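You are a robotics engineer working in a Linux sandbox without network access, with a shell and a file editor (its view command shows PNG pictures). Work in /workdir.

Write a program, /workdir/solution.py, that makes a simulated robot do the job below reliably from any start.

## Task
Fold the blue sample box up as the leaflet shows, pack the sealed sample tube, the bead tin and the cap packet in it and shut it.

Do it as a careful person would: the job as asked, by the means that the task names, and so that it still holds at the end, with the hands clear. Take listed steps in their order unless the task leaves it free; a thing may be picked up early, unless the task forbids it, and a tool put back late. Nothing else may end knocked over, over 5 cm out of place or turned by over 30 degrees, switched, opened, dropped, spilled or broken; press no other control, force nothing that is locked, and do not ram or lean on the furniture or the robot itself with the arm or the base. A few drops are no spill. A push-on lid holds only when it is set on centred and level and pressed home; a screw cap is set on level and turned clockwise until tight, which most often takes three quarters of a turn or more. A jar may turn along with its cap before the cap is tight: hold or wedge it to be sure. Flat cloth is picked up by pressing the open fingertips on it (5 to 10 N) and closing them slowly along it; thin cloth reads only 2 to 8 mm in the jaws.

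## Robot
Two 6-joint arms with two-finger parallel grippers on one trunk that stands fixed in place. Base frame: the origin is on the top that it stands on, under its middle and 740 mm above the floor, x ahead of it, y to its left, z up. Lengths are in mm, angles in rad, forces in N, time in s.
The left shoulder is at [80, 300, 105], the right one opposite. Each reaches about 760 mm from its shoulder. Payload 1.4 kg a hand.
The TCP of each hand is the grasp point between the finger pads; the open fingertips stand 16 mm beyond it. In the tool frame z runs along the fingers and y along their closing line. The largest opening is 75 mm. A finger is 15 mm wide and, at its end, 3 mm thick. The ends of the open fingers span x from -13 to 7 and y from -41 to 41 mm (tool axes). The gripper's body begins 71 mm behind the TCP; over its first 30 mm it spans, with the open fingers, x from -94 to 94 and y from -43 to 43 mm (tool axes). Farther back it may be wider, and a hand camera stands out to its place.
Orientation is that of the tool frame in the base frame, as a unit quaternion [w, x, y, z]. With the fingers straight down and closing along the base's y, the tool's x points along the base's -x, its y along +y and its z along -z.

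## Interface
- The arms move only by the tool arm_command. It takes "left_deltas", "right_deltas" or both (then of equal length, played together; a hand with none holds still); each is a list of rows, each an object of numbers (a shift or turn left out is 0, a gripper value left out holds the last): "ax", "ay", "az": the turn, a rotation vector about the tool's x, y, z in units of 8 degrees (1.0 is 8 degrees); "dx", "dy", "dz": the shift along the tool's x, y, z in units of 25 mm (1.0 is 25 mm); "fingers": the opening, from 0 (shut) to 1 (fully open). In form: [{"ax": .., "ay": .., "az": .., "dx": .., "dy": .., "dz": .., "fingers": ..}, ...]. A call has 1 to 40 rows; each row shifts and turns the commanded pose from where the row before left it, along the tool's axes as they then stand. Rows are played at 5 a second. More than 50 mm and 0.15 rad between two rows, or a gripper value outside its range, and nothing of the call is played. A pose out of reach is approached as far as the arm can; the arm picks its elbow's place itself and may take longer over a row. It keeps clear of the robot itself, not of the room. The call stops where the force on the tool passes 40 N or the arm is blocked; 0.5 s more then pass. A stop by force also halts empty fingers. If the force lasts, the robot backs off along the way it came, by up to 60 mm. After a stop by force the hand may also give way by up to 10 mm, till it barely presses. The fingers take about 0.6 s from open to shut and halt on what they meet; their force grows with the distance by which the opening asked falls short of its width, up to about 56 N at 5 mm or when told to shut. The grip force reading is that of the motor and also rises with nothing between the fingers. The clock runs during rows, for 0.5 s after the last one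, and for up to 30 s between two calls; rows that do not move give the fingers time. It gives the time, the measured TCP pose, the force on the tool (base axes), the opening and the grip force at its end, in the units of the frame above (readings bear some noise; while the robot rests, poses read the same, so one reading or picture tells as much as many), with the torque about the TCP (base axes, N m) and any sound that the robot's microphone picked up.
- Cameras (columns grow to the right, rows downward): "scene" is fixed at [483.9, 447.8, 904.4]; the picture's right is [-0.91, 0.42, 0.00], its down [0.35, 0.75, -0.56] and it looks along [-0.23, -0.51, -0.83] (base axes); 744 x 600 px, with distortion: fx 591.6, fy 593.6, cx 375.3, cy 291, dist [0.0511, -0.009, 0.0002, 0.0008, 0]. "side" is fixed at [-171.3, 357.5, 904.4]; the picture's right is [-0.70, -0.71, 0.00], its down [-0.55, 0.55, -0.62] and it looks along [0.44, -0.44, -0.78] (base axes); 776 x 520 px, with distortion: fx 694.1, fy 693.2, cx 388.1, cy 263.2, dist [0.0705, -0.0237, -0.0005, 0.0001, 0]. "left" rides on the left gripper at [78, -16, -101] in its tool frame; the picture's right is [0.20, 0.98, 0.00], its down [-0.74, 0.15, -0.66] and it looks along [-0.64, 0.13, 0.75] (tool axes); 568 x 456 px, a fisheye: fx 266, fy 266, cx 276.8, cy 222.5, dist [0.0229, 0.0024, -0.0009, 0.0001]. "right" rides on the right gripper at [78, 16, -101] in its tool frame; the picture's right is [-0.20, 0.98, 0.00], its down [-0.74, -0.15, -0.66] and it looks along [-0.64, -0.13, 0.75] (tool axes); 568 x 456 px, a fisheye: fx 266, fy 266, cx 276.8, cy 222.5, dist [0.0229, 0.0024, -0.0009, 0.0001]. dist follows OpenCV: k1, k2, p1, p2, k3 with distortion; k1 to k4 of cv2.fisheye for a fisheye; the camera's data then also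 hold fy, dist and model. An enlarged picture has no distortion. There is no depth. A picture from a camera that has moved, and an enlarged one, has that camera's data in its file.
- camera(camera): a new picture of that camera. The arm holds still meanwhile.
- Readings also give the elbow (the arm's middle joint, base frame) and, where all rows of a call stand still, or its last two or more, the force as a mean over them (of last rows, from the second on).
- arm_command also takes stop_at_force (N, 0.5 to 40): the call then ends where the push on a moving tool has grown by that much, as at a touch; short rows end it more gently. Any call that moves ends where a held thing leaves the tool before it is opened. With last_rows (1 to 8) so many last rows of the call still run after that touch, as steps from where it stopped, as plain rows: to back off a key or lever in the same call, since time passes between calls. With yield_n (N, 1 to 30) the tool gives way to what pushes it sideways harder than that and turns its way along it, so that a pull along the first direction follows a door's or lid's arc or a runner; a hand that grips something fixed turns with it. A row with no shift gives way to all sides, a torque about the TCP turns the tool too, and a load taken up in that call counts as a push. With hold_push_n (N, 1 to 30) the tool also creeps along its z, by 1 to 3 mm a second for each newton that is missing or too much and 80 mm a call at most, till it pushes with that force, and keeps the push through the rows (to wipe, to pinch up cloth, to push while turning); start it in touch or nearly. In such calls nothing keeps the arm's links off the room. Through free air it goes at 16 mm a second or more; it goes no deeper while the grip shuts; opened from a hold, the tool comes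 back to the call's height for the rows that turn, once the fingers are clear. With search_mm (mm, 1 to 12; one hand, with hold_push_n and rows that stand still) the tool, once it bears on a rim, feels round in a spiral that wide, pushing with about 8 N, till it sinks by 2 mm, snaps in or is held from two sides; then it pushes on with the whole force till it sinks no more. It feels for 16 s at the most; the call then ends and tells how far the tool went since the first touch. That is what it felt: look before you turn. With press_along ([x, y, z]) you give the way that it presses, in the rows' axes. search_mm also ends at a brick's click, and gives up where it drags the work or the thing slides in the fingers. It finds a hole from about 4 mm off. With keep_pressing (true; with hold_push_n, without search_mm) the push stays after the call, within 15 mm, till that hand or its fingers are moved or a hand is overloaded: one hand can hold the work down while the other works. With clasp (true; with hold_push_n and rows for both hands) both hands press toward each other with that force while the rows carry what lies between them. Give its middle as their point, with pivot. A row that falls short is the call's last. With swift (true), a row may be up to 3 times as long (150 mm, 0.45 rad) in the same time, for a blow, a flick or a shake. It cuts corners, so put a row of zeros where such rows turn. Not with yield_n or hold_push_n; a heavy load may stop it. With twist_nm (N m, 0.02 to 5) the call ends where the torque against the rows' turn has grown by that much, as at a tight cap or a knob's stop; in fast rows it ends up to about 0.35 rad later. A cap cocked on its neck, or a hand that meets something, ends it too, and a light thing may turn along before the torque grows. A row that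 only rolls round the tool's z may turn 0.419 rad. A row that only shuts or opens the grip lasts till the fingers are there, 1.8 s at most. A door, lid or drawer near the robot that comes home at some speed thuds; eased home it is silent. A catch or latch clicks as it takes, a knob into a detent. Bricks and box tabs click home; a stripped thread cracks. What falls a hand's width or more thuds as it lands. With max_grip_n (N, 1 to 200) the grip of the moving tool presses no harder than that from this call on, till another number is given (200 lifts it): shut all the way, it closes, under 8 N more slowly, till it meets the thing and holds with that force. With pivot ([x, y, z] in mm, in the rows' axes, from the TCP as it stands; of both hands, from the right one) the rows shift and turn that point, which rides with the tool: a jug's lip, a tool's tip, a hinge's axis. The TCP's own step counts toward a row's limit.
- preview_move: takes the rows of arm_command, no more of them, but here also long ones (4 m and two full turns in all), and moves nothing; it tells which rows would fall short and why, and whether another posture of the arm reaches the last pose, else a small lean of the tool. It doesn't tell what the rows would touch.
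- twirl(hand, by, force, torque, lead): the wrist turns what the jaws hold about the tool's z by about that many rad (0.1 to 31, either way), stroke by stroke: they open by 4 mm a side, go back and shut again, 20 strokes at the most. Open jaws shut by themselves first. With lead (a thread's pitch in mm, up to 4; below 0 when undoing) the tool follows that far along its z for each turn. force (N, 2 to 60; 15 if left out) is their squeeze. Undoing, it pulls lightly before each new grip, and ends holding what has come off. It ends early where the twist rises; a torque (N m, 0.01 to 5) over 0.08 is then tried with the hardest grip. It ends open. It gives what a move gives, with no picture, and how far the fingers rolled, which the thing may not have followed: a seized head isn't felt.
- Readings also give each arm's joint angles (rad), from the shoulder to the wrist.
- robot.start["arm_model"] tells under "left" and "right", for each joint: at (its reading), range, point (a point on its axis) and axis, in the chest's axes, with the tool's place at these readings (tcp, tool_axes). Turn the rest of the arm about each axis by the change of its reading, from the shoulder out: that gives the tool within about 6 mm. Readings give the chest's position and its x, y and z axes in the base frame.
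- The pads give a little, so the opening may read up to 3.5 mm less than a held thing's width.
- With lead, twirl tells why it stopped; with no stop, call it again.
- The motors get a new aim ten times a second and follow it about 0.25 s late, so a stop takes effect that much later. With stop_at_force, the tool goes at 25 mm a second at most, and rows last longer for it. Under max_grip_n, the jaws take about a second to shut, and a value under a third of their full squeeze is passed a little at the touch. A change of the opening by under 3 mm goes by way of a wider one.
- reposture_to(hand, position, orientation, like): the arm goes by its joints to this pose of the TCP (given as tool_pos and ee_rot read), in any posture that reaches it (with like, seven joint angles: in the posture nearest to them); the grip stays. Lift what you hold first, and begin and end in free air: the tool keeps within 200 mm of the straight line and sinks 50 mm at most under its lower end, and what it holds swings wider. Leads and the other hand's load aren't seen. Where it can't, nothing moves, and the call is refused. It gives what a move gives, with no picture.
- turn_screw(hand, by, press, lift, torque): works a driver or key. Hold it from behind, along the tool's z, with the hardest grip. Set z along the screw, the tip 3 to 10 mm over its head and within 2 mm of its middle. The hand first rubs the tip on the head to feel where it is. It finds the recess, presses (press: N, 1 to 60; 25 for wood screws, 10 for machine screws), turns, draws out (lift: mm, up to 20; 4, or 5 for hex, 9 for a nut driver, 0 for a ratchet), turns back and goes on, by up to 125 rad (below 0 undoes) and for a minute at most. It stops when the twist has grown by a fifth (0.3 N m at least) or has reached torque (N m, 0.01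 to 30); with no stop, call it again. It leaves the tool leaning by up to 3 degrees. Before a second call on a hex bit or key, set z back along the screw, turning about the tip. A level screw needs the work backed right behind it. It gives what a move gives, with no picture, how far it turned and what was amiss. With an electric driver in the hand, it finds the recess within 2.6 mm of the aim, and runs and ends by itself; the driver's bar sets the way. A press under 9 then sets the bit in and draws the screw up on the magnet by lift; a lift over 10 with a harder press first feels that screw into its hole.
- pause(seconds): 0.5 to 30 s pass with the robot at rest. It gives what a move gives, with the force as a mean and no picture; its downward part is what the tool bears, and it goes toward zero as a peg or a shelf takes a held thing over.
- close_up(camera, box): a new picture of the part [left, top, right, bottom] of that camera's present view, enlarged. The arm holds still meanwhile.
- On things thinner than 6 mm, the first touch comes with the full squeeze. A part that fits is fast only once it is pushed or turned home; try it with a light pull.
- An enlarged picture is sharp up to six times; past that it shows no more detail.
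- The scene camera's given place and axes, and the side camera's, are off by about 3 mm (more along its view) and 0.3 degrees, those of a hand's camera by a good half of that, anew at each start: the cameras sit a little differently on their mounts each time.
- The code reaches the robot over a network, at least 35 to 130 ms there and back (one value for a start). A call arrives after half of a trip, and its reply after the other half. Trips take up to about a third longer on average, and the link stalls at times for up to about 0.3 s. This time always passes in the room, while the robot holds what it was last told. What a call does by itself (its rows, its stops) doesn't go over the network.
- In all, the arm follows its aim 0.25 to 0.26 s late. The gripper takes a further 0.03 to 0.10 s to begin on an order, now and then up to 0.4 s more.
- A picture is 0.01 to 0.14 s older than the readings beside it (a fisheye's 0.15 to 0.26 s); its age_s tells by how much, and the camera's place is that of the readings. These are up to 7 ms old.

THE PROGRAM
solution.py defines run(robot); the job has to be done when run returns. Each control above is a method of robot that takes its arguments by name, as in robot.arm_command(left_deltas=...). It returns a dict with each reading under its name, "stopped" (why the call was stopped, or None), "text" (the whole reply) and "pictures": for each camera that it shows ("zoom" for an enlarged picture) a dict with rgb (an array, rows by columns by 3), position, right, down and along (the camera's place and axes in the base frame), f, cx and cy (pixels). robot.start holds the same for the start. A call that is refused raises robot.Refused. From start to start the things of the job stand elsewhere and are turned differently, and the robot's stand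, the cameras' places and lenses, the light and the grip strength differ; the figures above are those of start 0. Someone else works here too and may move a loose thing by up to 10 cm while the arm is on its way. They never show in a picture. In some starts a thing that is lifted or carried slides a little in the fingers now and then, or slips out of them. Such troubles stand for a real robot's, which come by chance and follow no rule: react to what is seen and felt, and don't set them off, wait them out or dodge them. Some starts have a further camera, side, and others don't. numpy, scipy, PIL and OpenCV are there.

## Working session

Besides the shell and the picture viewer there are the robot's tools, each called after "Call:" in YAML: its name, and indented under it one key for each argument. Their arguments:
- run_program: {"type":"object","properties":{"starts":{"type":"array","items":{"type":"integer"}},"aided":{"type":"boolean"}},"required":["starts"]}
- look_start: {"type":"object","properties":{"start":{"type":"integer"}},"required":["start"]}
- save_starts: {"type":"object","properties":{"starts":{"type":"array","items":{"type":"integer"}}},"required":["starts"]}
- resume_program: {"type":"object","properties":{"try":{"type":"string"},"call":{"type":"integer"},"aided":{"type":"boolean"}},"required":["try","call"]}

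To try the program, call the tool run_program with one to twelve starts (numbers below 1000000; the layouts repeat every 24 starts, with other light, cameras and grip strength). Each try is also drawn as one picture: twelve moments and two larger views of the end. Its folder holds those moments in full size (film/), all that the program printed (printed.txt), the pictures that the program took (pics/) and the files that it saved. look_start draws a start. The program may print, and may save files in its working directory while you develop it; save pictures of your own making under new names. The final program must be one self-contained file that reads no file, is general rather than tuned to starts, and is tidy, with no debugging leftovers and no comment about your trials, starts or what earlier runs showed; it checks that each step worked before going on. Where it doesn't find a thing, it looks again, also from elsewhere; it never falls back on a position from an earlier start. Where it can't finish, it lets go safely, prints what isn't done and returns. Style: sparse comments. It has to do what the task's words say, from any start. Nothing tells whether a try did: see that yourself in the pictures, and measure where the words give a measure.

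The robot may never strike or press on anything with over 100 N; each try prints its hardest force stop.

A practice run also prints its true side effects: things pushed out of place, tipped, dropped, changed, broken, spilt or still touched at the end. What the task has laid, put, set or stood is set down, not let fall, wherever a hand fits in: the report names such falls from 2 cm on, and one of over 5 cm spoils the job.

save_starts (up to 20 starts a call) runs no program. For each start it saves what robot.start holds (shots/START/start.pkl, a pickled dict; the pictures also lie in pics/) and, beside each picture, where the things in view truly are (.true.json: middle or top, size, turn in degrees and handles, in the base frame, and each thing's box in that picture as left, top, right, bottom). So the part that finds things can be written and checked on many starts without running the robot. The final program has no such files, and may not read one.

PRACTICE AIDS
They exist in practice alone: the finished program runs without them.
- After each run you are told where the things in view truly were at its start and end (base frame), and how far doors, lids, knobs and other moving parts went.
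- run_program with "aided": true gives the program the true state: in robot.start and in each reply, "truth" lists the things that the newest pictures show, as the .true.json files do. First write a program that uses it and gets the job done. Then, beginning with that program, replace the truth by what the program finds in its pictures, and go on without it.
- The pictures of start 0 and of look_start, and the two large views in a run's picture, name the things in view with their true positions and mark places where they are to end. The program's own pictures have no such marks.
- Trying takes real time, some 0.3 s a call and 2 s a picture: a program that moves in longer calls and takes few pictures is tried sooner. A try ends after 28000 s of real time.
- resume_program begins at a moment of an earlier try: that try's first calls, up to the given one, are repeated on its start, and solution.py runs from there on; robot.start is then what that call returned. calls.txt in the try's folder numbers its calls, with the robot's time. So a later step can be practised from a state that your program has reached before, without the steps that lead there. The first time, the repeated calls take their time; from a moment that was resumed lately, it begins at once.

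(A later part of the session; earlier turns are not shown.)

```bash
cd /workdir && cat src/f_strokes.py src/d_rig.py
```

```text
# ---------------------------------------------------------------- strokes, as poses in the box's frame

INNER, OUTER, MIDDLE = 1, -1, 0
LENGTH = {"side": 42.3, "wing": 34.3, "flap": 32.5, "rim": 46.8, "front": 44.7}
PRESS = 20.0
SIDES = ("side+", "side-")
WINGS = ("wing+", "wing-")


class Crease:
    """A section through a crease: u runs from it into the parent panel, which lies flat, and z up.

    A tilt above zero points the fingers the way of u. The inner finger is the one over the parent.
    """

    def __init__(self, name, at, flip, lean=0):
        _, pivot, axis, _ = PANELS[name]
        self.name, self.along, self.u = name, flip * axis, np.cross(axis, Z)
        self.origin = vec(*pivot, 0) + at * self.along + 186 * Y * name.startswith("wing")
        self.length, self.lean, self.press = LENGTH.get(name.rstrip("+-")), lean, PRESS

    def pose(self, u, z, tilt, opening, finger=INNER, force=(0, 0)):
        at = self.origin + u * self.u + z * Z
        closing = cosd(tilt) * self.u + sind(tilt) * Z
        R = tool(sind(tilt) * self.u - cosd(tilt) * Z, self.along)
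        pose = Pose(at - finger * closing * opening / 2 - 5 * abs(sind(self.lean)) * R[:, 2], R @ turn(Y, self.lean), opening)
        return pose.pushing(force[0] * self.u + force[1] * Z, at)

    def edge(self, angle):
        return vec(-self.length * cosd(angle) - CARD / 2 * sind(angle),
                   CARD / 2 + self.length * sind(angle) - CARD / 2 * cosd(angle))

    def stance(self, rest, overhang=0):
        """Where the inner finger stands so that the open outer one clears the panel's edge."""
        return min(FULL - 6 + self.edge(rest)[0] - overhang, 32 if self.name == "rim" else self.length + 3)

    def tilt(self, pose):
        return np.degrees(np.arcsin(pose.R[:, 2] @ self.u))

    def land(self, u):
        """The fingertips touch before the arm leans on them, so that they stay where they land."""
        return [self.pose(u, z, 2.6, FULL) for z in (14, 4, -1, -1)] + [self.pose(u, CARD, 2.6, FULL, force=(0, 4 - self.press))]

    def seat(self, u, rest):
        """The fingers meet the panel's edge, the outer one firmly on the table."""
        return self.pose(u, CARD, 4.2, u - self.edge(rest)[0] - 1, force=(0, 2 - self.press))

    def lever(self, u, rest, peak):
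        """The fingers squeeze the panel's edge toward the parent and lever it up, so that it does not slide on them."""
        poses, depth = [], self.edge(rest)[1] + 0.3
        for angle in np.arange(rest, min(peak, 100), 3):
            du, dz = vec(u, CARD) - self.edge(angle)
            tilt = np.degrees(np.arctan2(dz, du) + np.arcsin(depth / np.hypot(du, dz)))
            pose = self.pose(u, CARD, tilt, du * cosd(tilt) + dz * sind(tilt) - 2, force=(0, tilt / 6 - self.press))
            if angle + tilt < 46 or not poses:
                poses[:] = [poses[0] + [pose] if poses else [pose]]
            elif len(poses) == 1 or len(poses[-1]) == 3:
                poses.append([pose])
            else:
                poses[-1].append(pose)
            if tilt < -31.5:
                break
        return poses

    def carry(self, u, first, first_tilt, peak):
        """The outer finger pushes the raised panel over and presses it toward the parent."""
        poses = []
        for angle in np.linspace(first, peak, 2 + int((peak - first) / 6)):
            du, dz = vec(u, CARD) - self.edge(angle)
            tilt = np.degrees(np.arctan2(dz + 0.45 * self.length * sind(angle), du - 0.45 * self.length * cosd(angle)))
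            tilt = max(tilt, -33, first_tilt - 0.62 * (angle - first))
            if angle + tilt < 90:
                opening = du * cosd(tilt) + dz * sind(tilt)
            else:
                opening = (u * sind(angle) + CARD / 2 * (1 + cosd(angle))) / sind(angle + tilt)
            more = np.clip((angle - 95) / 45, 0, 1) * vec(6, -8) * (1 if self.name in SIDES else 0.5)
            poses.append(self.pose(u, CARD, tilt, opening - 2, force=more - (0, self.press - 4)))
        return poses

    def leave(self, u, last):
        """The fingers open no faster than the arm can follow, or the inner one would drag the box."""
        tilt = self.tilt(last)
        openings = np.linspace(last.opening, FULL, 2 + int((FULL - last.opening) / 7))
        return [self.pose(u, CARD, tilt, opening, force=(0, -10)) for opening in openings] + [
            self.pose(u, CARD, tilt * 0.7, FULL, force=(0, -9)), self.pose(u, 4, tilt * 0.6, FULL),
            self.pose(u, 12, tilt / 2, FULL), self.pose(u, 55, 0, FULL)]


def from_end(end, lean):
    """Axes of a hand that leans in over the front (-1) or back (1) end of the box, its camera outward."""
    return tool((0, -end * sind(lean), -cosd(lean)), end * Y)


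def holding_down(y, lean, opening):
    R = from_end(np.sign(y), lean)
    low = vec(0, y, CARD + 6 * sind(lean))
    return [Pose(low - 55 * R[:, 2], R, opening), Pose(low + 10 * Z, R, opening), Pose(low - 3 * Z, R, opening),
            Pose(low, R, opening).pushing(-PRESS * Z)]


def ear_sweep(frames, name, lean, first):
    """One fingertip goes round the ear's crease and pushes the ear before it, low down, where the side gives least."""
    end, side = np.sign(PANELS[name][1][1]), int(name[-1] + "1")
    radius, peak = (36, 165) if end > 0 else (41, 146)
    height, opening = 12.0, 36
    finger = np.array([(x, y, -h) for h in range(0, 45, 2) for x in (6, -5 - h) for y in (0, 2 + 0.21 * h)])
    side_R, side_t = frames[PANELS[name][0]]
    poses = []
    for angle in np.linspace(first, peak, 2 + int((peak - first) / 9)):
        roll = turn(Y, side * np.interp(angle, (40, 100), (14, 0)))
        R, outward = roll @ from_end(end, lean), side * roll[:, 0]
        points = finger * (1, np.sign(R[:, 1] @ outward), 1) @ R.T
        F = side_R @ turn(PANELS[name][2], angle)
        inward, along = F[:, 2], end * F[:, 1]
        touch = side_R @ vec(side * (80 + height), end * 65.7, CARD / 2) + side_t + radius * along
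        touch = vec(touch[0] - side * np.interp(angle, (0, 25, 55, 100), (0, 11, 9, 0)), touch[1], height)
        depth = np.where(points[:, 2] < 41 - height, points @ inward, -99)
        weights = np.exp((depth - depth.max()) / 2.5)
        tip = touch - (depth.max() + CARD / 2) * inward - weights @ (points @ along) / weights.sum() * along
        tip = vec(tip[0], tip[1] if angle > 15 else end * (68 + radius), height)
        poses.append(Pose(tip - outward * opening / 2, R, opening))
    return poses


def front_curl(crease, rest):
    """A fingertip gets under the front panels, stands them up, lays the inner wall on the ears and draws it back down.

    That creases the rim alone, and so deeply that it later lies flat on the ears.
    """
    first, up = max(0, rest - 16), []
    for a in np.linspace(first, 90, 2 + int((90 - first) / 8)):
        radius = np.interp(a, (0, 35), (80, 59))
        up.append(crease.pose(-radius * cosd(a), 3.5 + radius * sind(a), np.interp(a, (0, 45, 90), (53, 38, 33)), 45, OUTER,
                              3 * (a > first) * vec(sind(a), cosd(a))))
    start = [up[0].shifted(-(20 if first < 10 else 40) * crease.u + lift * Z) for lift in (45, 0)]
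    up += [crease.pose(u, z, 33, 45, OUTER, force)
           for u, z, force in ((8, 61, (6, -2)), (15, 59, (3, -6)), (19, 54, (0, -9)), (20, 48, (-3, -11)), (20, 48, (-3, -11)))]
    down = []
    for front, rim in ((80, 92), (70, 96), (60, 99), (50, 103), (40, 109), (30, 116), (20, 124), (12, 132)):
        slope = front + rim
        at = 43.2 * vec(-cosd(front), sind(front)) + 21 * vec(-cosd(slope), sind(slope)) + (-sind(slope), 1.5 - cosd(slope))
        down.append(crease.pose(*at, 33, 45, OUTER, (np.interp(front, (12, 55), (3, -5)), np.interp(front, (30, 60), (-7, -10)))))
    away = [crease.pose(u, z, 33, 45, OUTER) for u, z in ((-38, 30), (-55, 36), (-70, 50), (-80, 90))]
    return start, up, down, away


def front_roll(crease, rest):
    """The outer finger gets under the front wall and raises it; the inner one rolls the rest over the ears and home."""
    up = []
    for angle in np.linspace(rest - 10, 92, 2 + int((102 - rest) / 6)):
        slope = max(angle, 55)
        u, z = crease.edge(angle) + 14 * vec(cosd(slope), -sind(slope))
        up.append(crease.pose(u, max(z, 3), 35, FULL, OUTER, 4.5 * (angle > rest) * vec(sind(slope), cosd(slope))))
    start = [up[0].shifted(-32 * crease.u + lift * Z) for lift in (50, 0)]
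    over = [crease.pose(-CARD / 2, z, tilt, opening, OUTER, (5, 0))
            for z, tilt, opening in ((29, 42, FULL), (29, 52, FULL), (29, 59, FULL), (29, 59, 64), (29, 59, 53))]
    # the tabs drag on the floor at the last, and jam unless the finger's face pushes the wall's very end
    for u, z, tilt, down in ((26, 65, 53, 2), (27, 56, 44, 4), (29, 47, 32, 6), (30, 40, 23, 7), (30, 34, 16, 8), (29, 28, 10, 7),
                             (27, 22, 5, 5), (26, 16, 2, 3), (26, 10, 0, 1), (26, 6, 0, 0), (24, 5.5, 0, 0), (21, 5.5, 0, 0),
                             (17, 5.5, 0, 0), (12, 5.5, 0, 0)):
        over += [crease.pose(u, z, tilt, (u + CARD / 2) / cosd(tilt), INNER, (3, -down))] * (1 + (20 < z < 45))
    return start, up, over, crease.pose(3.35, 8, 0, 0, MIDDLE)


def along_lid(*angles, last):
    """A point on the back wall, the lid or the flap, in the back crease's section; and the way that its panel faces in."""
    slopes = np.cumsum(angles)
    lengths = vec(*(43, 128)[:len(angles) - 1], last)
    return vec(-lengths @ cosd(slopes), CARD / 2 + lengths @ sind(slopes)), vec(sind(slopes[-1]), cosd(slopes[-1]))


def back_lift(crease, flap):
    """The fingers tip the lid up by its flap, then go in under it and push the back wall upright."""
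    def held(angle):
        return crease.pose(*along_lid(0.8 * angle, 0.3 * angle, flap, last=12)[0], 90 - flap - angle, 0, MIDDLE)

    def beside(pose):
        return [pose.opened(30), pose.shifted(-45 * pose.R[:, 2]).opened(30)]

    tip = beside(held(0))[::-1] + [held(a) for a in (0, 0, 0, 0, 14, 28, 40) + (44,) * 12 + (24,)] + beside(held(24))
    push = [crease.pose(u, z, 50, 0, MIDDLE, (force, 0)) for u, z, force in (
        (-215, 90, 0), (-215, 40, 0), (-195, 9, 0), (-140, 10, 0), (-122, 36, 0), (-98, 48, 1), (-76, 60, 1), (-62, 70, 1),
        (-50, 74, 1), (-45, 55, 1), (-39, 36, 1), (-29, 22, 2), (-19, 28, 3), (-10, 33, 4), (-2, 34, 7), (-2, 34, 7))]
    return tip, push, [crease.pose(u, z, 50, 0, MIDDLE) for u, z in ((-25, 26), (-80, 30), (-130, 60))]


def lid_strokes(back, front, wall, lid):
    """Speeds, and pairs of poses for the hand behind the box and the hand before it.

    The first pushes the lid over and then holds it, one finger backing the wall. The second steadies the box,
    bends the flap in with its upper finger while the lower one rides on the front wall, and presses the lid down.
    """
    def push(wall, lid, gap, force):
        at, inward = along_lid(wall, lid, last=52)
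        return back.pose(*at - (gap + CARD / 2) * inward, 52, 58, INNER, force * inward)

    def hold(lid, force=0):
        return back.pose(-CARD / 2, 34, np.interp(lid, (45, 70, 90), (54, 31, 13)), 58, OUTER, (force, -2.5))

    def before(gap, z, opening, *force):
        return front.pose(-CARD / 2 - gap, z, 68, opening, OUTER, force or (0, 0))

    def above(z, force=0):
        return front.pose(22, z, 40, 0, MIDDLE, (0, -force))

    start = push(wall - 10, lid, 15, 0)
    over = [push(wall, lid, 0, 0), push((wall + 90) / 2, lid + 4, 0, 1.5), push(90, max(lid + 8, 26), 0, 3),
            push(90, max(lid + 8, 45), 0, 3), hold(max(lid + 8, 55), 4), hold(69, 4)]
    clear = hold(70).shifted(-4 * back.u)
    return [
        (120, [(start.shifted(-70 * back.u), before(35, 55, 0)), (start, before(12, 35, 0))]),
        (60, [(pose, before(0, 35, 0, force, 0)) for pose, force in zip(over, (0, 1.5, 3, 3, 4, 4))] + [(hold(69), before(1, 35, 0))]),
        (120, [(hold(69), before(*at)) for at in ((45, 35, 0), (45, 68, 36), (8, 68, 36))]),
        (30, [(hold(69), before(8, 50, 36)), (hold(71, 1), before(8, 34, 36, 0, -2)), *[(hold(71, 13), before(0, 33, 36, 13, 0))] * 2,
              (hold(80, 11), before(0, 17, 36, 11, -6)), (hold(83), before(2, 17, 36))]),
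        (120, [(hold(83), pose) for pose in (before(25, 25, 36), before(25, 85, 0), above(80))]),
        (40, [(hold(82), above(62)), (hold(82), above(48, 2)), *[(hold(80, 5), above(45, 1.5))] * 10, (clear, above(45, 1.5))]),
        (100, [(clear.shifted(-36 * back.u + 40 * Z), pose) for pose in (above(45, 1.5), above(55), above(115))])]


# ---------------------------------------------------------------- moving and looking

def tool(pointing, camera_side):
    z = unit(vec(*pointing))
    y = unit(np.cross(z, camera_side))
    return np.stack([np.cross(y, z), y, z], 1)


def between(a, b, t):
    return Pose(a.p + (b.p - a.p) * t, a.R @ exp(log(a.R.T @ b.R) * t), a.opening + (b.opening - a.opening) * t,
                a.load + (b.load - a.load) * t)


class Rig:
    """Moves the fingertips through true poses and keeps the belief up to date."""

    def __init__(self, robot):
        self.robot, self.belief, self.reply = robot, Belief(), robot.start
        self.cameras = {n: robot.start["pictures"][n] for n in ("scene", "side") if n in robot.start["pictures"]}
        self.told = {h: self.read(h) for h in SIGN}
        self.moved, self.adrift, self.clicked = set(), set(), False
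        self.barred = {h: [] for h in SIGN}

    def read(self, hand):
        R = from_quat(self.reply[hand + "_ee_rot"])
        return Pose(vec(*self.reply[hand + "_tool_pos"]) + TIP * R[:, 2], R, self.reply[hand + "_opening"])

    def truly(self, hand, pose):
        return Pose(*self.belief.true_chain(hand, pose.p, pose.R)[2:], pose.opening, pose.load)

    def actual(self, hand):
        return self.truly(hand, self.read(hand))

    def aim(self, hand):
        return self.truly(hand, self.told[hand])

    def force(self, hand):
        return vec(*self.reply[hand + "_force"])

    def ease(self, hand, p, R):
        """As ease, but also shuns the poses where this arm has fallen short."""
        margin = ease(hand, p, R)
        for pose in self.barred[hand]:
            apart = np.linalg.norm(p - pose.p, axis=-1) / 200 + np.linalg.norm(R - pose.R, axis=(-2, -1)) / 4
            margin = np.minimum(margin, apart - 0.12)
        return margin

    def path(self, hand, goals, speed=220.0, start=None):
        """One pose for each row, from the present aim through the goals."""
        poses, last = [], start or self.aim(hand)
        for goal in goals:
            if goal.p[2] > 50 and not goal.load.any() and joints_for(hand, goal.p, goal.R)[1] < 0.06:
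                goal = feasible(hand, goal)
            swing = np.linalg.norm(log(last.R.T @ goal.R))
            told_swing = np.linalg.norm(log(leaning(hand, last).R.T @ leaning(hand, goal).R))
            count = max(1, int(np.ceil(max(np.linalg.norm(goal.p - last.p) * 5 / speed,
                                           swing / min(0.125, speed / 500), told_swing / 0.135,
                                           np.abs(goal.load - last.load)[:3].max() / 8) - 1e-6)))
            poses += [between(last, goal, (k + 1) / count) for k in range(count)]
            last = goal
        return poses

    def row(self, hand, pose):
        told = Pose(*self.belief.reading_for(hand, pose.p, pose.R), pose.opening, pose.load)
        old, new = leaning(hand, self.told[hand]), leaning(hand, told)
        self.told[hand] = told
        shift = old.R.T @ (new.p - TIP * new.R[:, 2] - old.p + TIP * old.R[:, 2]) / 25
        values = [*shift, *np.degrees(log(old.R.T @ new.R)) / 8, np.clip(pose.opening / FULL, 0, 1)]
        return dict(zip(("dx", "dy", "dz", "ax", "ay", "az", "fingers"), map(float, values)))

    def play(self, paths, carrying=False, **options):
        """Plays lists of poses, one for each hand. Card that slips out of the fingers ends it only if it is carried."""
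        count = max(map(len, paths.values()))
        for first in range(0, count, 40):
            before = dict(self.told)
            rows = {hand + "_deltas": [self.row(hand, poses[min(k, len(poses) - 1)])
                                       for k in range(first, min(count, first + 40))] for hand, poses in paths.items()}
            try:
                self.reply = self.robot.arm_command(**rows, **options)
            except self.robot.Refused as refusal:
                self.told = before
                raise Trouble(str(refusal)) from None
            self.moved |= set(paths)
            stop, text = self.reply["stopped"], self.reply["text"]
            self.listen()
            if stop or "out of reach" in text:
                holding = {hand: self.aim(hand) for hand in SIGN if hand not in paths and self.told[hand].load.any()}
                self.adrift |= set(SIGN if stop else paths)
                for hand in self.adrift:
                    self.told[hand] = self.read(hand).opened(self.told[hand].opening)
                    if hand + " hand out of reach" in text and "other arm" not in text:
                        self.barred[hand].append(self.actual(hand))
                slip = re.search(r"row (\d+).*left the tool", stop or "")
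                if carrying or not slip:
                    raise (Slip if slip else Bump if stop else Trouble)(stop or "a pose was out of reach")
                for hand, pose in holding.items():
                    self.go(hand, pose)
                done = first + int(slip[1])
                return self.play({hand: self.path(hand, poses[done:] or poses[-1:]) for hand, poses in paths.items()}, **options)
        for hand, poses in paths.items():
            # a stop leaves the arm's own aim unknown till the hand hangs free again
            astray = hand in self.adrift or np.linalg.norm(self.read(hand).p - self.told[hand].p) > 7 and np.linalg.norm(self.force(hand)) < 4
            if astray and poses[-1].p[2] > 55 and not poses[-1].load.any():
                self.told[hand] = self.read(hand).opened(self.told[hand].opening)
                self.adrift.discard(hand)

    def go(self, hand, *goals, speed=220.0, **options):
        return self.play({hand: self.path(hand, goals, speed)}, **options)

    def together(self, goals, speed):
        """Both hands go through their goals in step."""
        paths = {hand: [self.aim(hand)] for hand in goals}
        for stage in zip(*goals.values()):
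            count = max(len(self.path(hand, [goal], speed, paths[hand][-1])) for hand, goal in zip(goals, stage))
            for hand, goal in zip(goals, stage):
                paths[hand] += [between(paths[hand][-1], goal, (k + 1) / count) for k in range(count)]
        return self.play({hand: poses[1:] for hand, poses in paths.items()})

    def crossing(self, hand, goal, height, body, extra=0.0):
        """Poses that go up, over whatever of the box is in the way and down, the wrist turning as its joints allow."""
        ends = [feasible(hand, pose.shifted((max(0, height - pose.p[2]) + extra) * Z)) for pose in (self.aim(hand), goal)]
        first, last = (joints_for(hand, end.p, end.R)[0] for end in ends)
        poses = []
        for t in np.linspace(0, 1, 2 + int(np.abs(last - first).max() / 0.11)):
            p, R = chain(hand, first + (last - first) * t)[2:]
            line = between(*ends, t)
            poses.append(feasible(hand, Pose(vec(p[0], p[1], max(p[2], line.p[2])), R, line.opening)))
        card = card_points(self.belief.frames())[::2]
        points = np.vstack([pose.p + body @ pose.R.T for pose in poses])[:, None]
        lack = np.where(np.linalg.norm(points[..., :2] - card[:, :2], axis=2) < 24, card[:, 2] + 15 - points[..., 2], 0).max()
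        return self.crossing(hand, goal, height, body, lack) if lack > 3 and not extra else poses + [goal]

    def travel(self, hand, goal, height=70.0, load=None):
        """Crosses to the goal; a load is given by its corners in the tool's axes."""
        body = UNDERSIDE if load is None else np.vstack([UNDERSIDE, load])
        return self.go(hand, *self.crossing(hand, goal, height, body), speed=220 if load is None else 150, carrying=load is not None)

    def reaches(self, hand, goal):
        """Asks the robot whether the hand could come down on a pose."""
        before = self.told[hand]
        rows = [self.row(hand, pose) for pose in self.crossing(hand, goal.shifted(50 * Z), 60, UNDERSIDE)[::-3][::-1] + [goal]]
        self.told[hand] = before
        try:
            text = self.robot.preview_move(**{hand + "_deltas": rows})["text"]
        except self.robot.Refused:
            return True
        return "other arm" in text or not re.search(rf"fall short: row [\d, ]*\b{len(rows)} \(", text)

    def on_box(self, *poses):
        return [pose.placed(*self.belief.frames()["floor"]) for pose in poses]

    def wait(self, seconds):
        self.reply = self.robot.pause(seconds=seconds)
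        self.listen()

    def listen(self):
        self.clicked |= bool(re.search("heard: .*click", self.reply["text"]))

    def picture(self, camera, box=None):
        if box is None:
            pic = self.robot.camera(camera=camera)["pictures"][camera]
        else:
            pic = self.robot.close_up(camera=camera, box=[int(v) for v in box])["pictures"]["zoom"]
        for hand in self.moved:
            self.belief.assume((hand, "play"), 0, PLAY)
        self.moved = set()
        return dict(pic, camera=camera, grippers={h: self.read(h) for h in SIGN})

    def close_up(self, camera, points):
        whole = dict(self.cameras[camera], camera=camera)
        uv = project(*self.belief.view(whole), np.asarray(points))
        height, width = whole["rgb"].shape[:2]
        low, high = np.maximum(uv.min(0) - 8, 0), np.minimum(uv.max(0) + 8, [width, height])
        return self.picture(camera, [*low, *high] if (high - low).min() > 20 else None)

    def box_corners(self, names=NAMES):
        frames = self.belief.frames()
        return np.vstack([SLABS[n].corners @ frames[n][0].T + frames[n][1] for n in names])

    def pictures(self, *cameras):
        corners = self.box_corners()
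        corners = np.vstack([corners - 10, corners + 10, corners + 45 * Z])
        return [self.picture(c) if c in SIGN else self.close_up(c, corners)
                for c in cameras if c in SIGN or c in self.cameras]
```

```bash
cd /workdir && sed -n 1,270p src/g_fold.py
```

```text
# ---------------------------------------------------------------- folding

ATTEMPTS = 8
STROKES = 8


class Folder:
    """Finds the blank, moves it about the table and makes it up into a box."""

    def __init__(self, robot):
        self.rig = Rig(robot)
        self.belief = self.rig.belief
        self.near, self.far, self.site = "right", "left", None
        self.doubt, self.lying = {}, {}

    def shape(self):
        return panel_frames((0, 0, 0), self.belief["folds"])

    def other(self, hand):
        return self.far if hand == self.near else self.near

    def move(self, hand, poses, **options):
        return self.rig.go(hand, *self.rig.on_box(*poses), **options)

    def travel(self, hand, pose, height=70.0):
        return self.rig.travel(hand, self.rig.on_box(pose)[0], height)

    def park(self, hand):
        rest = Pose(vec(305, 425 * SIGN[hand], 160), turn(Z, 27 * SIGN[hand]) @ DOWN @ turn(Y, -15), FULL)
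        if np.linalg.norm(self.rig.aim(hand).p - rest.p) > 30:
            self.rig.travel(hand, rest, 100)

    def room(self, pose, apart=None):
        """How far the hand stays from the card and from the things that have been seen."""
        points, frames = gripper_points(pose), self.belief.frames()
        solids = [(SLABS[n], *frames[n]) for n in HINGES] + [(THINGS[n].body, *self.lying[n]) for n in self.lying if n != apart]
        return min(solid.distance((points - t) @ R).min() for solid, R, t in solids)

    # ------------------------------------------------------------ seeing

    def survey(self):
        rig, belief = self.rig, self.belief
        pics = [rig.picture(camera) for camera in rig.cameras]
        belief.assume("place", find_box(list(map(belief.view, pics)), belief["folds"], vec(200, 0), 330, range(-180, 180, 3)), [12, 12, 3])
        if not max([belief.update([pic], 4) for pic in pics]):
            raise Trouble("the blank is not to be seen")
        self.near, self.far = ("left", "right") if belief["place"][1] > 0 else ("right", "left")
        pics += [rig.picture(hand) for hand in SIGN] + self.calibrate(self.far)
        self.park(self.far)
        pics += self.calibrate(self.near) + [rig.picture(camera) for camera in rig.cameras]
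        self.site = Site(list(map(belief.view, pics)), rig.box_corners()[:, 0].max())

    def calibrate(self, hand):
        """Looks at the blank from several postures, which tells how the arm and its camera are off."""
        middle = vec(max(self.belief["place"][0], 250), self.belief["place"][1], 0)
        if hand == self.far:
            middle[1] = np.clip(middle[1], -150, 150)
        out = unit((middle - FOOT[hand]) * (1, 1, 0))
        distance = np.linalg.norm((middle - FOOT[hand])[:2])
        spare = max(0, distance - 400)
        pics = []
        for back, forward, sideways, roll, height in ((0, 0, 0, 0, 100), (30, 20, 25, 45, 80), (30, 10, -25, -45, 80),
                                                      (0, 5, 0, 0, 60)):
            R = turn(np.cross(out, Z), forward + min(spare / 5, 20)) @ turn(out, sideways) @ turn(Z, roll) @ tool(-Z, -out)
            with suppress(Trouble):
                self.rig.go(hand, Pose(middle + height * Z - min(back + spare / 3, distance - 225) * out, R, FULL))
            pics.append(self.rig.picture(hand))
            self.belief.update(pics[-1:], 5)
        return pics

    def overlook(self, at):
        """Brings a hand's camera over a place on the table, and returns which."""
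        views = [(hand, Pose(vec(*at[:2], 125) + ahead * side, tool(-Z, side) @ turn(Y, lean), FULL), abs(lean))
                 for hand in SIGN for side in disc(1, 0)[::2] for ahead, lean in ((-5, 0), (60, -15), (-70, 25))]
        hand, pose, _ = max(views, key=lambda v: min(self.rig.ease(v[0], v[1].p, v[1].R), 0.3) + min(self.room(v[1]), 25) / 50
                            - v[2] / 200 - np.linalg.norm(v[1].R - self.rig.aim(v[0]).R) / 50)
        self.park(self.other(hand))
        self.rig.travel(hand, pose)
        return hand

    def find_again(self, pics, moved):
        """Fits the box's place to the pictures, searching ever more widely."""
        belief, fits = self.belief, []
        x, P = belief.x.copy(), belief.P.copy()
        for stage, (spread, tries) in enumerate(((moved, 2), ((12, 12, 4), 6), ((8, 8, 3), 6))):
            belief.x, belief.P = x.copy(), P.copy()
            if stage == 2:
                pics += [self.rig.picture(camera) for camera in self.rig.cameras]
                views = [belief.view(pic) for pic in pics[-len(self.rig.cameras):]]
                belief.assume("place", find_box(views, belief["folds"], belief["place"], 140, belief["place"][2] + np.arange(-48, 49, 3)), 0)
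            belief.loosen("place", spread)
            if share := belief.update(pics, tries, self.doubt):
                bare = belief.bare(pics, self.doubt)
                leap = np.linalg.norm((belief.x - x)[belief.at["place"]]) / moved[0]
                fits.append((share - 2 * bare - min(leap / 50, 0.12), belief.x, belief.P))
                if bare < 0.12 and share > 0.45:
                    return True
        _, belief.x, belief.P = max(fits, key=lambda fit: fit[0], default=(0, x, P))
        return bool(fits)

    def look(self, cameras, moved=(3, 3, 1)):
        """Finds the box again, and the angles of the panels that are in doubt."""
        belief, pics = self.belief, self.rig.pictures(*cameras)
        for name, span in self.doubt.items():
            belief.assume(name, span[1], 0.01)
        x, P, before = belief.x.copy(), belief.P.copy(), belief["place"].copy()
        found = self.find_again(pics, moved)
        if self.doubt:
            angles = dict(zip(self.doubt, belief.scan(pics, self.doubt)))
            x[belief.at["place"]] = belief["place"]
            belief.x, belief.P = x, P
            for name, angle in angles.items():
                belief.assume(name, angle, 3)
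            doubt, self.doubt = self.doubt, {}
            if not (found := self.find_again(pics, moved)):
                self.doubt = doubt
        if not found:
            raise Trouble("the box is not to be seen")
        if np.linalg.norm((belief["place"] - before) * (1, 1, 2)) > 25 + 4 * moved[0]:
            raise Trouble("the box has been moved")

    def withdraw(self, hand):
        rig = self.rig
        for _ in range(3):
            now = rig.actual(hand)
            if now.p[2] > 60 and hand not in rig.adrift:
                return
            slack = 50 * (now.opening > rig.told[hand].opening + 1)
            loose = rig.aim(hand)._replace(load=np.zeros(6), opening=min(FULL, now.opening + slack))
            out = feasible(hand, loose.shifted(-50 * loose.R[:, 2]))
            with suppress(Trouble):
                rig.go(hand, loose, loose, out, feasible(hand, out.shifted(max(10, 75 - out.p[2]) * Z)), speed=100, max_grip_n=200)

    def stand_clear(self):
        for hand in SIGN:
            self.withdraw(hand)
        for hand in (self.far, self.near, self.far):
            with suppress(Trouble):
                self.park(hand)

    def persist(self, step):
        """Does a step; where it goes wrong, lets go, looks again and goes on from what it sees."""
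        for attempt in range(ATTEMPTS):
            try:
                if attempt:
                    self.stand_clear()
                if attempt and self.site:
                    middle = self.rig.box_corners(["floor", *self.doubt]).mean(0)
                    self.belief.loosen("folds", 2.5 * (self.belief["folds"] > 30))
                    self.look((self.overlook(middle), "scene", "side"), (10, 10, 4))
                return step()
            except Trouble:
                if attempt == ATTEMPTS - 1:
                    raise

    # ------------------------------------------------------------ moving the box

    def reach(self, places, plan):
        """For each place of the box, how easily the hands reach the plan's poses, which are given in the box's frame."""
        turns = Rotation.from_rotvec(np.radians(places[:, 2:]) * Z).as_matrix()
        worst = np.full(len(places), np.inf)
        for hand, poses in plan.items():
            p = np.einsum("nij,kj->nki", turns, np.array([pose.p for pose in poses])) + (places * (1, 1, 0))[:, None]
            worst = np.minimum(worst, self.rig.ease(hand, p, turns[:, None] @ np.array([pose.R for pose in poses])).min(1))
        return worst

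    def station(self, plans, squared=False):
        """Brings the box to where one of the plans can be played, and returns its key; the first are liked best.

        A squared box lies with its lid away from the far arm, as the work of two hands needs it.
        """
        upright, rank = 90 - 90 * SIGN[self.near], np.linspace(0, 1, len(plans))
        for _ in range(5):
            here, folds = self.belief["place"].copy(), self.belief["folds"]
            flat = all(self.reach(here[None], {self.near: [grip, grip.shifted(35 * Z)]})[0] < 0.05 for grip in self.grips())
            if flat:
                places = [here + (x, y, 0) for x in range(-90, 181, 15) for y in range(-120, 121, 15)]
            else:
                places = [(x, y * SIGN[self.near], upright + a) for x in range(220, 351, 13) for y in range(70, 281, 14)
                          for a in range(-45, 46, 15)]
            places = np.array([here, *places])
            askew = np.abs(wrap(places[:, 2] - upright))
            costs = (self.site.crowding(places, folds) / 6 + np.linalg.norm(places[:, :2] - here[:2], axis=1) / 150
                     + np.abs(wrap(places[:, 2] - here[2])) / 150 + np.maximum(places[:, 0] - 330, 0) / 10)
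            if not flat:
                costs += askew / 60 + np.abs(places[:, 0] - 300) / 100 + squared * np.maximum(askew - 18, 0) / 4
                costs += np.abs(np.abs(places[:, 1]) - 150) / 100
            costs[0] -= 2.5
            chosen = np.union1d([0], np.argsort(costs)[:700])
            margins = np.array([self.reach(places[chosen], plan) for plan in plans.values()])
            trespass = np.array([self.site.trespass(places[chosen], sum(map(list, plan.values()), [])) for plan in plans.values()])
            totals = costs[chosen] + trespass / 3 + 60 * np.maximum(0.07 - margins, 0) - 5 * np.minimum(margins, 0.25) + rank[:, None] / 2
            k, best = np.unravel_index(totals.argmin(), totals.shape)
            if chosen[best] == 0:
                break
            (self.drag if flat else self.carry)(places[chosen[best]])
        here = self.belief["place"][None]
        margins = np.array([self.reach(here, plan)[0] for plan in plans.values()])
        trespass = np.array([self.site.trespass(here, sum(map(list, plan.values()), []))[0] for plan in plans.values()])
        if margins.max() < -0.02:
            raise Trouble("no place was found where the hands reach the box")
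        return list(plans)[np.argmax(np.minimum(margins, 0.12) + margins / 20 - rank / 30 - trespass / 200)]

    def drag(self, goal):
        """Slides the flat blank under both fingertips."""
        here = self.belief["place"].copy()
        route = np.linspace(here, goal, 4)
        hand = self.near
        spots = [Pose(vec(x, y, CARD), tool(-Z, vec(cosd(a), sind(a), 0)), FULL)
                 for x in (-35, 0, 35) for y in (-70, -20, 30, 80, 130) for a in range(0, 360, 45)]
        spot = max(spots, key=lambda s: min(self.reach(route, {hand: [s]}).min(), 0.25) - np.linalg.norm(s.p - 45 * Y) / 1000
                   + min(self.room(self.rig.on_box(s.shifted(12 * Z))[0]), 10) / 20)
        self.travel(hand, spot.shifted(30 * Z))
        first = self.rig.on_box(spot)[0]
        shift = vec(*(goal - here)[:2], 0)
        self.rig.go(hand, first.shifted(3 * Z), first.pushing(-7 * Z), speed=70)
        self.rig.go(hand, first.shifted(shift).pushing(-7 * Z + 2.5 * unit(shift)), first.shifted(shift + 3 * Z),
                    first.shifted(shift + 60 * Z), speed=90)
        self.belief.assume("place", goal, [10, 10, 4])
        self.look((hand, "scene", "side"))

    def grips(self):
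        """Ways to pinch a standing wall from above, higher up once there may be things inside."""
        height = 29 if self.lying else 22
        for side, out in zip(SIDES, (1, -1)):
            if self.belief[side] > 60:
                for flip in (1, -1):
                    for y in (-12, 8, 25):
                        yield Pose(vec(out * 81.5, y * flip, height), turn(Y, 3 * out) @ tool(-Z, flip * Y), 0)
        if self.belief["inner"] > 80:
            for flip in (1, -1):
                yield Pose(vec(10 * flip, -65.6, height), tool(-Z, flip * X), 0)

    def carry(self, goal):
        """Pinches a wall and slides the box toward the goal, as far as the arm can follow."""
        hand, best = self.near, None
        self.park(self.far)
        grips = list(self.grips())
        for route, crowding in self.site.routes(self.belief["place"].copy(), goal, self.belief["folds"]):
            for grip in grips:
                margins = np.minimum.accumulate(self.reach(route, {hand: [grip, grip.shifted(35 * Z)]}))
                count = int((margins > 0.03).sum())
                merit = count - crowding + 4 * min(margins[max(count - 1, 0)], 0.3)
                if count > 1 and (best is None or merit > best[0]):
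                    best = merit, route[:count], grip
        if best is None:
            raise Trouble("the box cannot be taken hold of")
        _, route, grip = best
        wide = 30 if self.lying else 48
        self.travel(hand, grip.shifted(40 * Z).opened(wide))
        self.look((hand,))
        self.move(hand, [grip.opened(wide), grip.opened(26), grip.opened(14), grip, grip, grip], speed=120)
        held = [grip.placed(turn(Z, place[2]), vec(*place[:2], 0.5))
                for place in route + np.linspace(self.belief["place"] - route[0], 0, len(route))]
        loose = held[-1].opened(wide)
        self.rig.go(hand, *held, held[-1], held[-1], loose, loose, loose.shifted(45 * Z), speed=120)
        self.belief.assume("place", route[-1], [4, 4, 2])
        self.look((hand, "scene"))

    # ------------------------------------------------------------ the folds

    def stance(self, crease):
        rest = self.belief[crease.name]
        hook = LENGTH["rim"] * max(0, cosd(rest + self.belief["rim"])) if crease.name == "front" else 0
        return crease.stance(rest, hook)

    def stances(self, name, spots):
        plans = {}
```

```bash
cd /workdir && sed -n 271,510p src/g_fold.py; cat src/z_run.py
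```

```text
        for at in spots:
            for flip in (1, -1):
                crease = Crease(name, at, flip)
                u = self.stance(crease)
                plans[name, at, flip] = {self.near: [crease.pose(u, 55, 0, FULL), crease.land(u)[1],
                                                     crease.pose(u, CARD, -33, 55), crease.pose(u, CARD, -33, 15)]}
        return plans

    def raise_panel(self, names, spots, wanted, peak):
        """Bends the panels, stroke by stroke, till they rest at the wanted angle."""
        hand = self.near
        while left := [name for name in names if self.belief[name] < wanted]:
            self.park(self.far)
            key = self.station({key: plan for name in left for key, plan in self.stances(name, spots).items()})
            crease, here = Crease(*key), self.belief["place"].copy()
            self.travel(hand, crease.pose(self.stance(crease), 55, 0, FULL))
            self.look((hand,))
            for _ in range(STROKES):
                try:
                    self.stroke(hand, crease, peak)
                    crease.press = PRESS
                except Bump:
                    crease.press = max(crease.press - 4, 12)
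                    self.withdraw(hand)
                    self.travel(hand, crease.pose(self.stance(crease), 55, 0, FULL))
                self.look((hand, "scene"), (6, 6, 2))
                plan = self.stances(crease.name, spots)[key]
                if self.belief[crease.name] >= wanted or (
                        np.linalg.norm(self.belief["place"] - here) > 12 and self.reach(self.belief["place"][None], plan)[0] < 0.08):
                    break
            else:
                self.rig.barred[hand] += self.rig.on_box(plan[hand][1])
                raise Trouble(f"the panel {crease.name} does not stay up")

    def stroke(self, hand, crease, peak):
        """Bends a panel from its rest as far toward the peak as one grip allows."""
        rig, rest, u = self.rig, self.belief[crease.name], self.stance(crease)
        above, *down = crease.land(u)
        self.move(hand, [above])
        self.move(hand, down, speed=60)
        likely = max(min(np.interp(rest, (0, 14, 25, 42), (14, 38, 55, 83)), 0.55 * peak), min(rest + 8, 87))
        self.doubt[crease.name] = rest - 6, likely, 48 if rest < 12 else 89
        if rest < 42:
            # a panel that lies flat is lifted by friction on its edge alone, which takes a harder squeeze and ends soon
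            prise = rest < 5 and crease.name != "rim"
            self.move(hand, [crease.seat(u, rest).opened(0)] * 4, max_grip_n=12 if rest < 5 else 7)
            for poses in crease.lever(u, rest, 26 if prise else peak):
                # the flap holds the lid shut by springing back, so it must not be bent far over
                least = u if crease.name == "flap" and poses[-1].opening < u + 18 else 0
                self.move(hand, [pose.opened(least) for pose in poses], max_grip_n=17 if prise else 12 if rest < 11 else 9)
                if rig.read(hand).opening < poses[-1].opening - 9:
                    break
            rig.told[hand] = rig.told[hand].opened(poses[-1].opening + 3)
        else:
            poses = crease.carry(u, rest + 3, 2.6, peak)
            closing = [poses[0].opened(opening) for opening in np.arange(FULL, poses[0].opening, -6)]
            if crease.name in SIDES and peak > 120:
                # a side that is bent far over presses its ears outward
                for ear in ("fore", "hind"):
                    self.belief.assume(ear + crease.name[-1], -8, 7)
            self.move(hand, closing + poses, max_grip_n=200)
            if crease.name in WINGS:
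                self.move(hand, [poses[-1].opened(poses[-1].opening - 9)] * 3, max_grip_n=12)
        if rig.read(hand).opening > poses[-1].opening - 12 or rest > 15:
            rig.wait(3)
        self.move(hand, crease.leave(u, poses[-1].opened(rig.told[hand].opening)), speed=120, max_grip_n=200)

    def raise_sides(self):
        self.raise_panel(SIDES, (0, -20, 20, -40, 40), 80.5, 156)

    def right_sides(self):
        """Sides that have sagged would hold the ears' tips above the rim."""
        if self.belief["front"] < 30:
            self.raise_panel(SIDES, (20, 10), 73, 95)

    def hold_down(self, hand, poses):
        self.travel(hand, poses[0])
        self.look((hand,))
        self.move(hand, poses[1:2])
        self.move(hand, poses[2:], speed=60)
        if (excess := self.rig.force(hand)[2] - 26) > 2:
            self.move(hand, [poses[-1].pushing(-max(PRESS - excess, 12) * Z)])

    def let_go(self, hand, poses):
        self.move(hand, poses[-2::-1], speed=150)

    def turn_ears(self):
        for ears, end, hand, holder in (("hind", 1, self.near, self.far), ("fore", -1, self.far, self.near)):
            if not (left := [ears + tag for tag in "+-" if self.belief[ears + tag] < 62]):
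                continue
            hold = holding_down(-100 * end, 25, FULL)
            lean = self.station({lean: {holder: [hold[0], hold[2]],
                                        hand: [pose for name in left for pose in ear_sweep(self.shape(), name, lean, -30)[::4]]}
                                 for lean in (42, 36, 27)}, squared=True)
            self.travel(hand, holding_down(100 * end, lean, 36)[0].shifted(25 * Z))
            self.hold_down(holder, hold)
            for name in left:
                self.turn_ear(hand, name, lean)
            self.let_go(holder, hold)

    def turn_ear(self, hand, name, lean):
        def sweep():
            poses = ear_sweep(self.shape(), name, lean, self.belief[name] - 22)
            return [poses[0].opened(62).shifted(lift * Z) for lift in (48, 0)] + poses

        for _ in range(3):
            self.move(hand, sweep()[:1])
            self.belief.loosen(name, 6)
            self.belief.loosen(PANELS[name][0], 4)
            self.look((hand, "scene", "side"), (2, 2, 1))
            turned, poses = 92 if name.startswith("hind") else 83, sweep()
            self.doubt[name] = -40, turned, 100
            self.move(hand, poses, speed=100)
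            self.rig.wait(3)
            back = ear_sweep(self.shape(), name, lean, 66)[::-2]
            self.move(hand, back + [back[-1].shifted(48 * Z)], speed=120)
            self.belief.loosen(PANELS[name][0], 4)
            self.look((hand, "scene"), (2, 2, 1))
            if self.belief[name] > 62:
                return self.belief.assume(name, turned, 2)
        raise Trouble(f"the ear {name} does not stay in")

    def draw_along(self, hand, poses):
        """Follows the poses no faster than the card lets the finger, pulling harder where it sticks."""
        poses, pull, last = self.rig.on_box(*poses), 0, -np.inf
        way = unit((poses[-1].p - poses[0].p) * (1, 1, 0))
        for _ in range(16):
            now = self.rig.actual(hand).p @ way
            pull = 0 if now > last + 9 else min(pull + 4 * (now < last + 4), 16)
            ahead = [pose for pose in poses if pose.p @ way > now + 6]
            goal, last = (ahead or poses[-1:])[0], now
            self.rig.go(hand, goal._replace(load=goal.load + np.r_[pull * way, 0, 0, 0]), speed=45)
            if not ahead:
                return

    def curl_front(self):
        hand, hold = self.far, holding_down(25, 42, 30)
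        for attempt in range(4):
            if self.belief["rim"] > 60 and self.belief["front"] < 29 or attempt > 1 and self.belief["rim"] > 50:
                return
            self.right_sides()
            if self.belief["front"] + self.belief["rim"] / 2 < 4:
                self.raise_panel(["rim"], (15,), 7, 42)
            plans, rest = {}, self.belief["front"]
            for crease in (Crease("front", at, flip) for at in (9, 35, -20) for flip in (1, -1)):
                start, up, *_ = front_curl(crease, rest)
                plans[crease] = {self.near: [hold[0], hold[2]], hand: [*start, up[-1]]}
            start, up, down, away = front_curl(self.station(plans, squared=True), rest)
            self.hold_down(self.near, hold)
            self.travel(hand, start[0], 90)
            self.look((hand,))
            self.doubt = {"front": (0, 17, 60), "rim": (0, 70, 94)}
            self.move(hand, start, speed=100)
            self.move(hand, up[:1], speed=35)
            self.move(hand, up[1:], speed=90)
            self.draw_along(hand, down)
            self.rig.wait(3)
            self.move(hand, away, speed=120)
            for name in (*SIDES, "fore+", "fore-"):
                self.belief.loosen(name, 5)
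            self.look((hand, self.near, "scene"))
            self.let_go(self.near, hold)
        raise Trouble("the rim does not stay bent")

    def roll_over(self):
        hand, hold = self.far, holding_down(25, 42, 30)
        self.right_sides()
        plans, rest = {}, self.belief["front"] if self.belief["front"] > 30 else min(self.belief["front"], 17)
        for crease in (Crease("front", 9, flip, lean) for lean in (0, 15, -15) for flip in (1, -1)):
            start, up, over, pinch = front_roll(crease, rest)
            plans[crease] = {self.near: [hold[0], hold[2]], hand: [*start, up[-1], over[2], pinch, pinch.shifted(50 * Z)]}
        start, up, over, pinch = front_roll(self.station(plans, squared=True), rest)
        self.hold_down(self.near, hold)
        self.travel(hand, start[0], 110)
        self.look((hand,))
        self.doubt = {"front": (5, 60, 89), "inner": (0, 50, 96)}
        self.move(hand, start, speed=100)
        self.move(hand, up, speed=70)
        self.move(hand, over, speed=60)
        # the tabs drop into their slots as the pinch eases
        for opening in (9.2, 8.4, 10):
            if not self.rig.clicked:
                self.move(hand, [pinch.opened(5)] * 2 + [pinch] * 3 + [pinch.opened(opening)] * 5)
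        self.move(hand, [pinch.opened(30)] * 2 + [pinch.opened(60)] * 2 + [pinch.opened(60).shifted(55 * Z)], speed=90)
        self.let_go(self.near, hold)

    def press_rim(self):
        """Drives tabs home that have only just entered their slots."""
        tops = [Pose(vec(0, -61.5, 47), tool(-Z, flip * Y), 60) for flip in (1, -1)]
        top = tops[self.station({k: {self.near: [top, top.shifted(35 * Z)]} for k, top in enumerate(tops)})]
        poses = [top.shifted(z * Z) for z in (35, 10, -3)] + [top.pushing(-PRESS * Z)]
        self.park(self.far)
        self.hold_down(self.near, poses)
        self.rig.wait(1)
        self.let_go(self.near, poses)

    def roll_front(self):
        for _ in range(5):
            if not self.rig.clicked:
                (self.press_rim if self.belief["front"] > 80 else self.roll_over)()
            if self.rig.clicked or self.belief["front"] > 80:
                self.doubt = {}
                for name, angle in dict.fromkeys(("front", "fore+", "fore-", *SIDES), 89.3).items() | {("rim", 84), ("inner", 95)}:
                    self.belief.assume(name, angle, 0.7)
            if self.rig.clicked:
                return
            self.look((*SIGN, "scene", "side"))
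        raise Trouble("the tabs do not click into their slots")

    def raise_wings(self):
        self.raise_panel(WINGS, (0, 10), 83, 155)

    def raise_flap(self):
        self.raise_panel(["flap"], (0, -20, 20), 54, 104)

    def raise_back(self):
        hand, hold = self.near, holding_down(-5, 42, 30)
        for _ in range(3):
            if self.belief["back"] > 34:
                return
            plans = {}
            for crease in (Crease("back", 0, flip, lean) for lean in (0, 20, -20) for flip in (1, -1)):
                tip, push, away = back_lift(crease, self.belief["flap"])
                plans[crease] = {self.far: [hold[0], hold[2]], hand: [*tip[::4], *push[::2], away[-1]]}
            tip, push, away = back_lift(self.station(plans, squared=True), self.belief["flap"])
            self.travel(hand, tip[0], 90)
            self.hold_down(self.far, hold)
            self.look((hand,))
            self.doubt = {"back": (0, 42, 66), "lid": (0, 24, 42)}
            self.move(hand, tip, speed=110)
            self.move(hand, push, speed=110)
            self.rig.wait(3)
            self.move(hand, away, speed=150)
            self.let_go(self.far, hold)
            self.look((self.far, "scene", "side"))
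        raise Trouble("the back wall does not stay up")


def run(robot):
    job = Job(robot)
    steps = {"finding the blank": job.survey, "raising the sides": job.raise_sides, "turning the ears in": job.turn_ears,
             "bending the rim": job.curl_front, "locking the front wall": job.roll_front, "raising the wings": job.raise_wings,
             "raising the flap": job.raise_flap, "raising the back wall": job.raise_back, "packing": job.pack,
             "shutting the lid": job.shut}
    for done, step in enumerate(steps.values()):
        try:
            job.persist(step)
        except Trouble as trouble:
            print(f"Stopped because {trouble}. Not done: {', '.join(list(steps)[done:])}.")
            break
    job.stand_clear()
```

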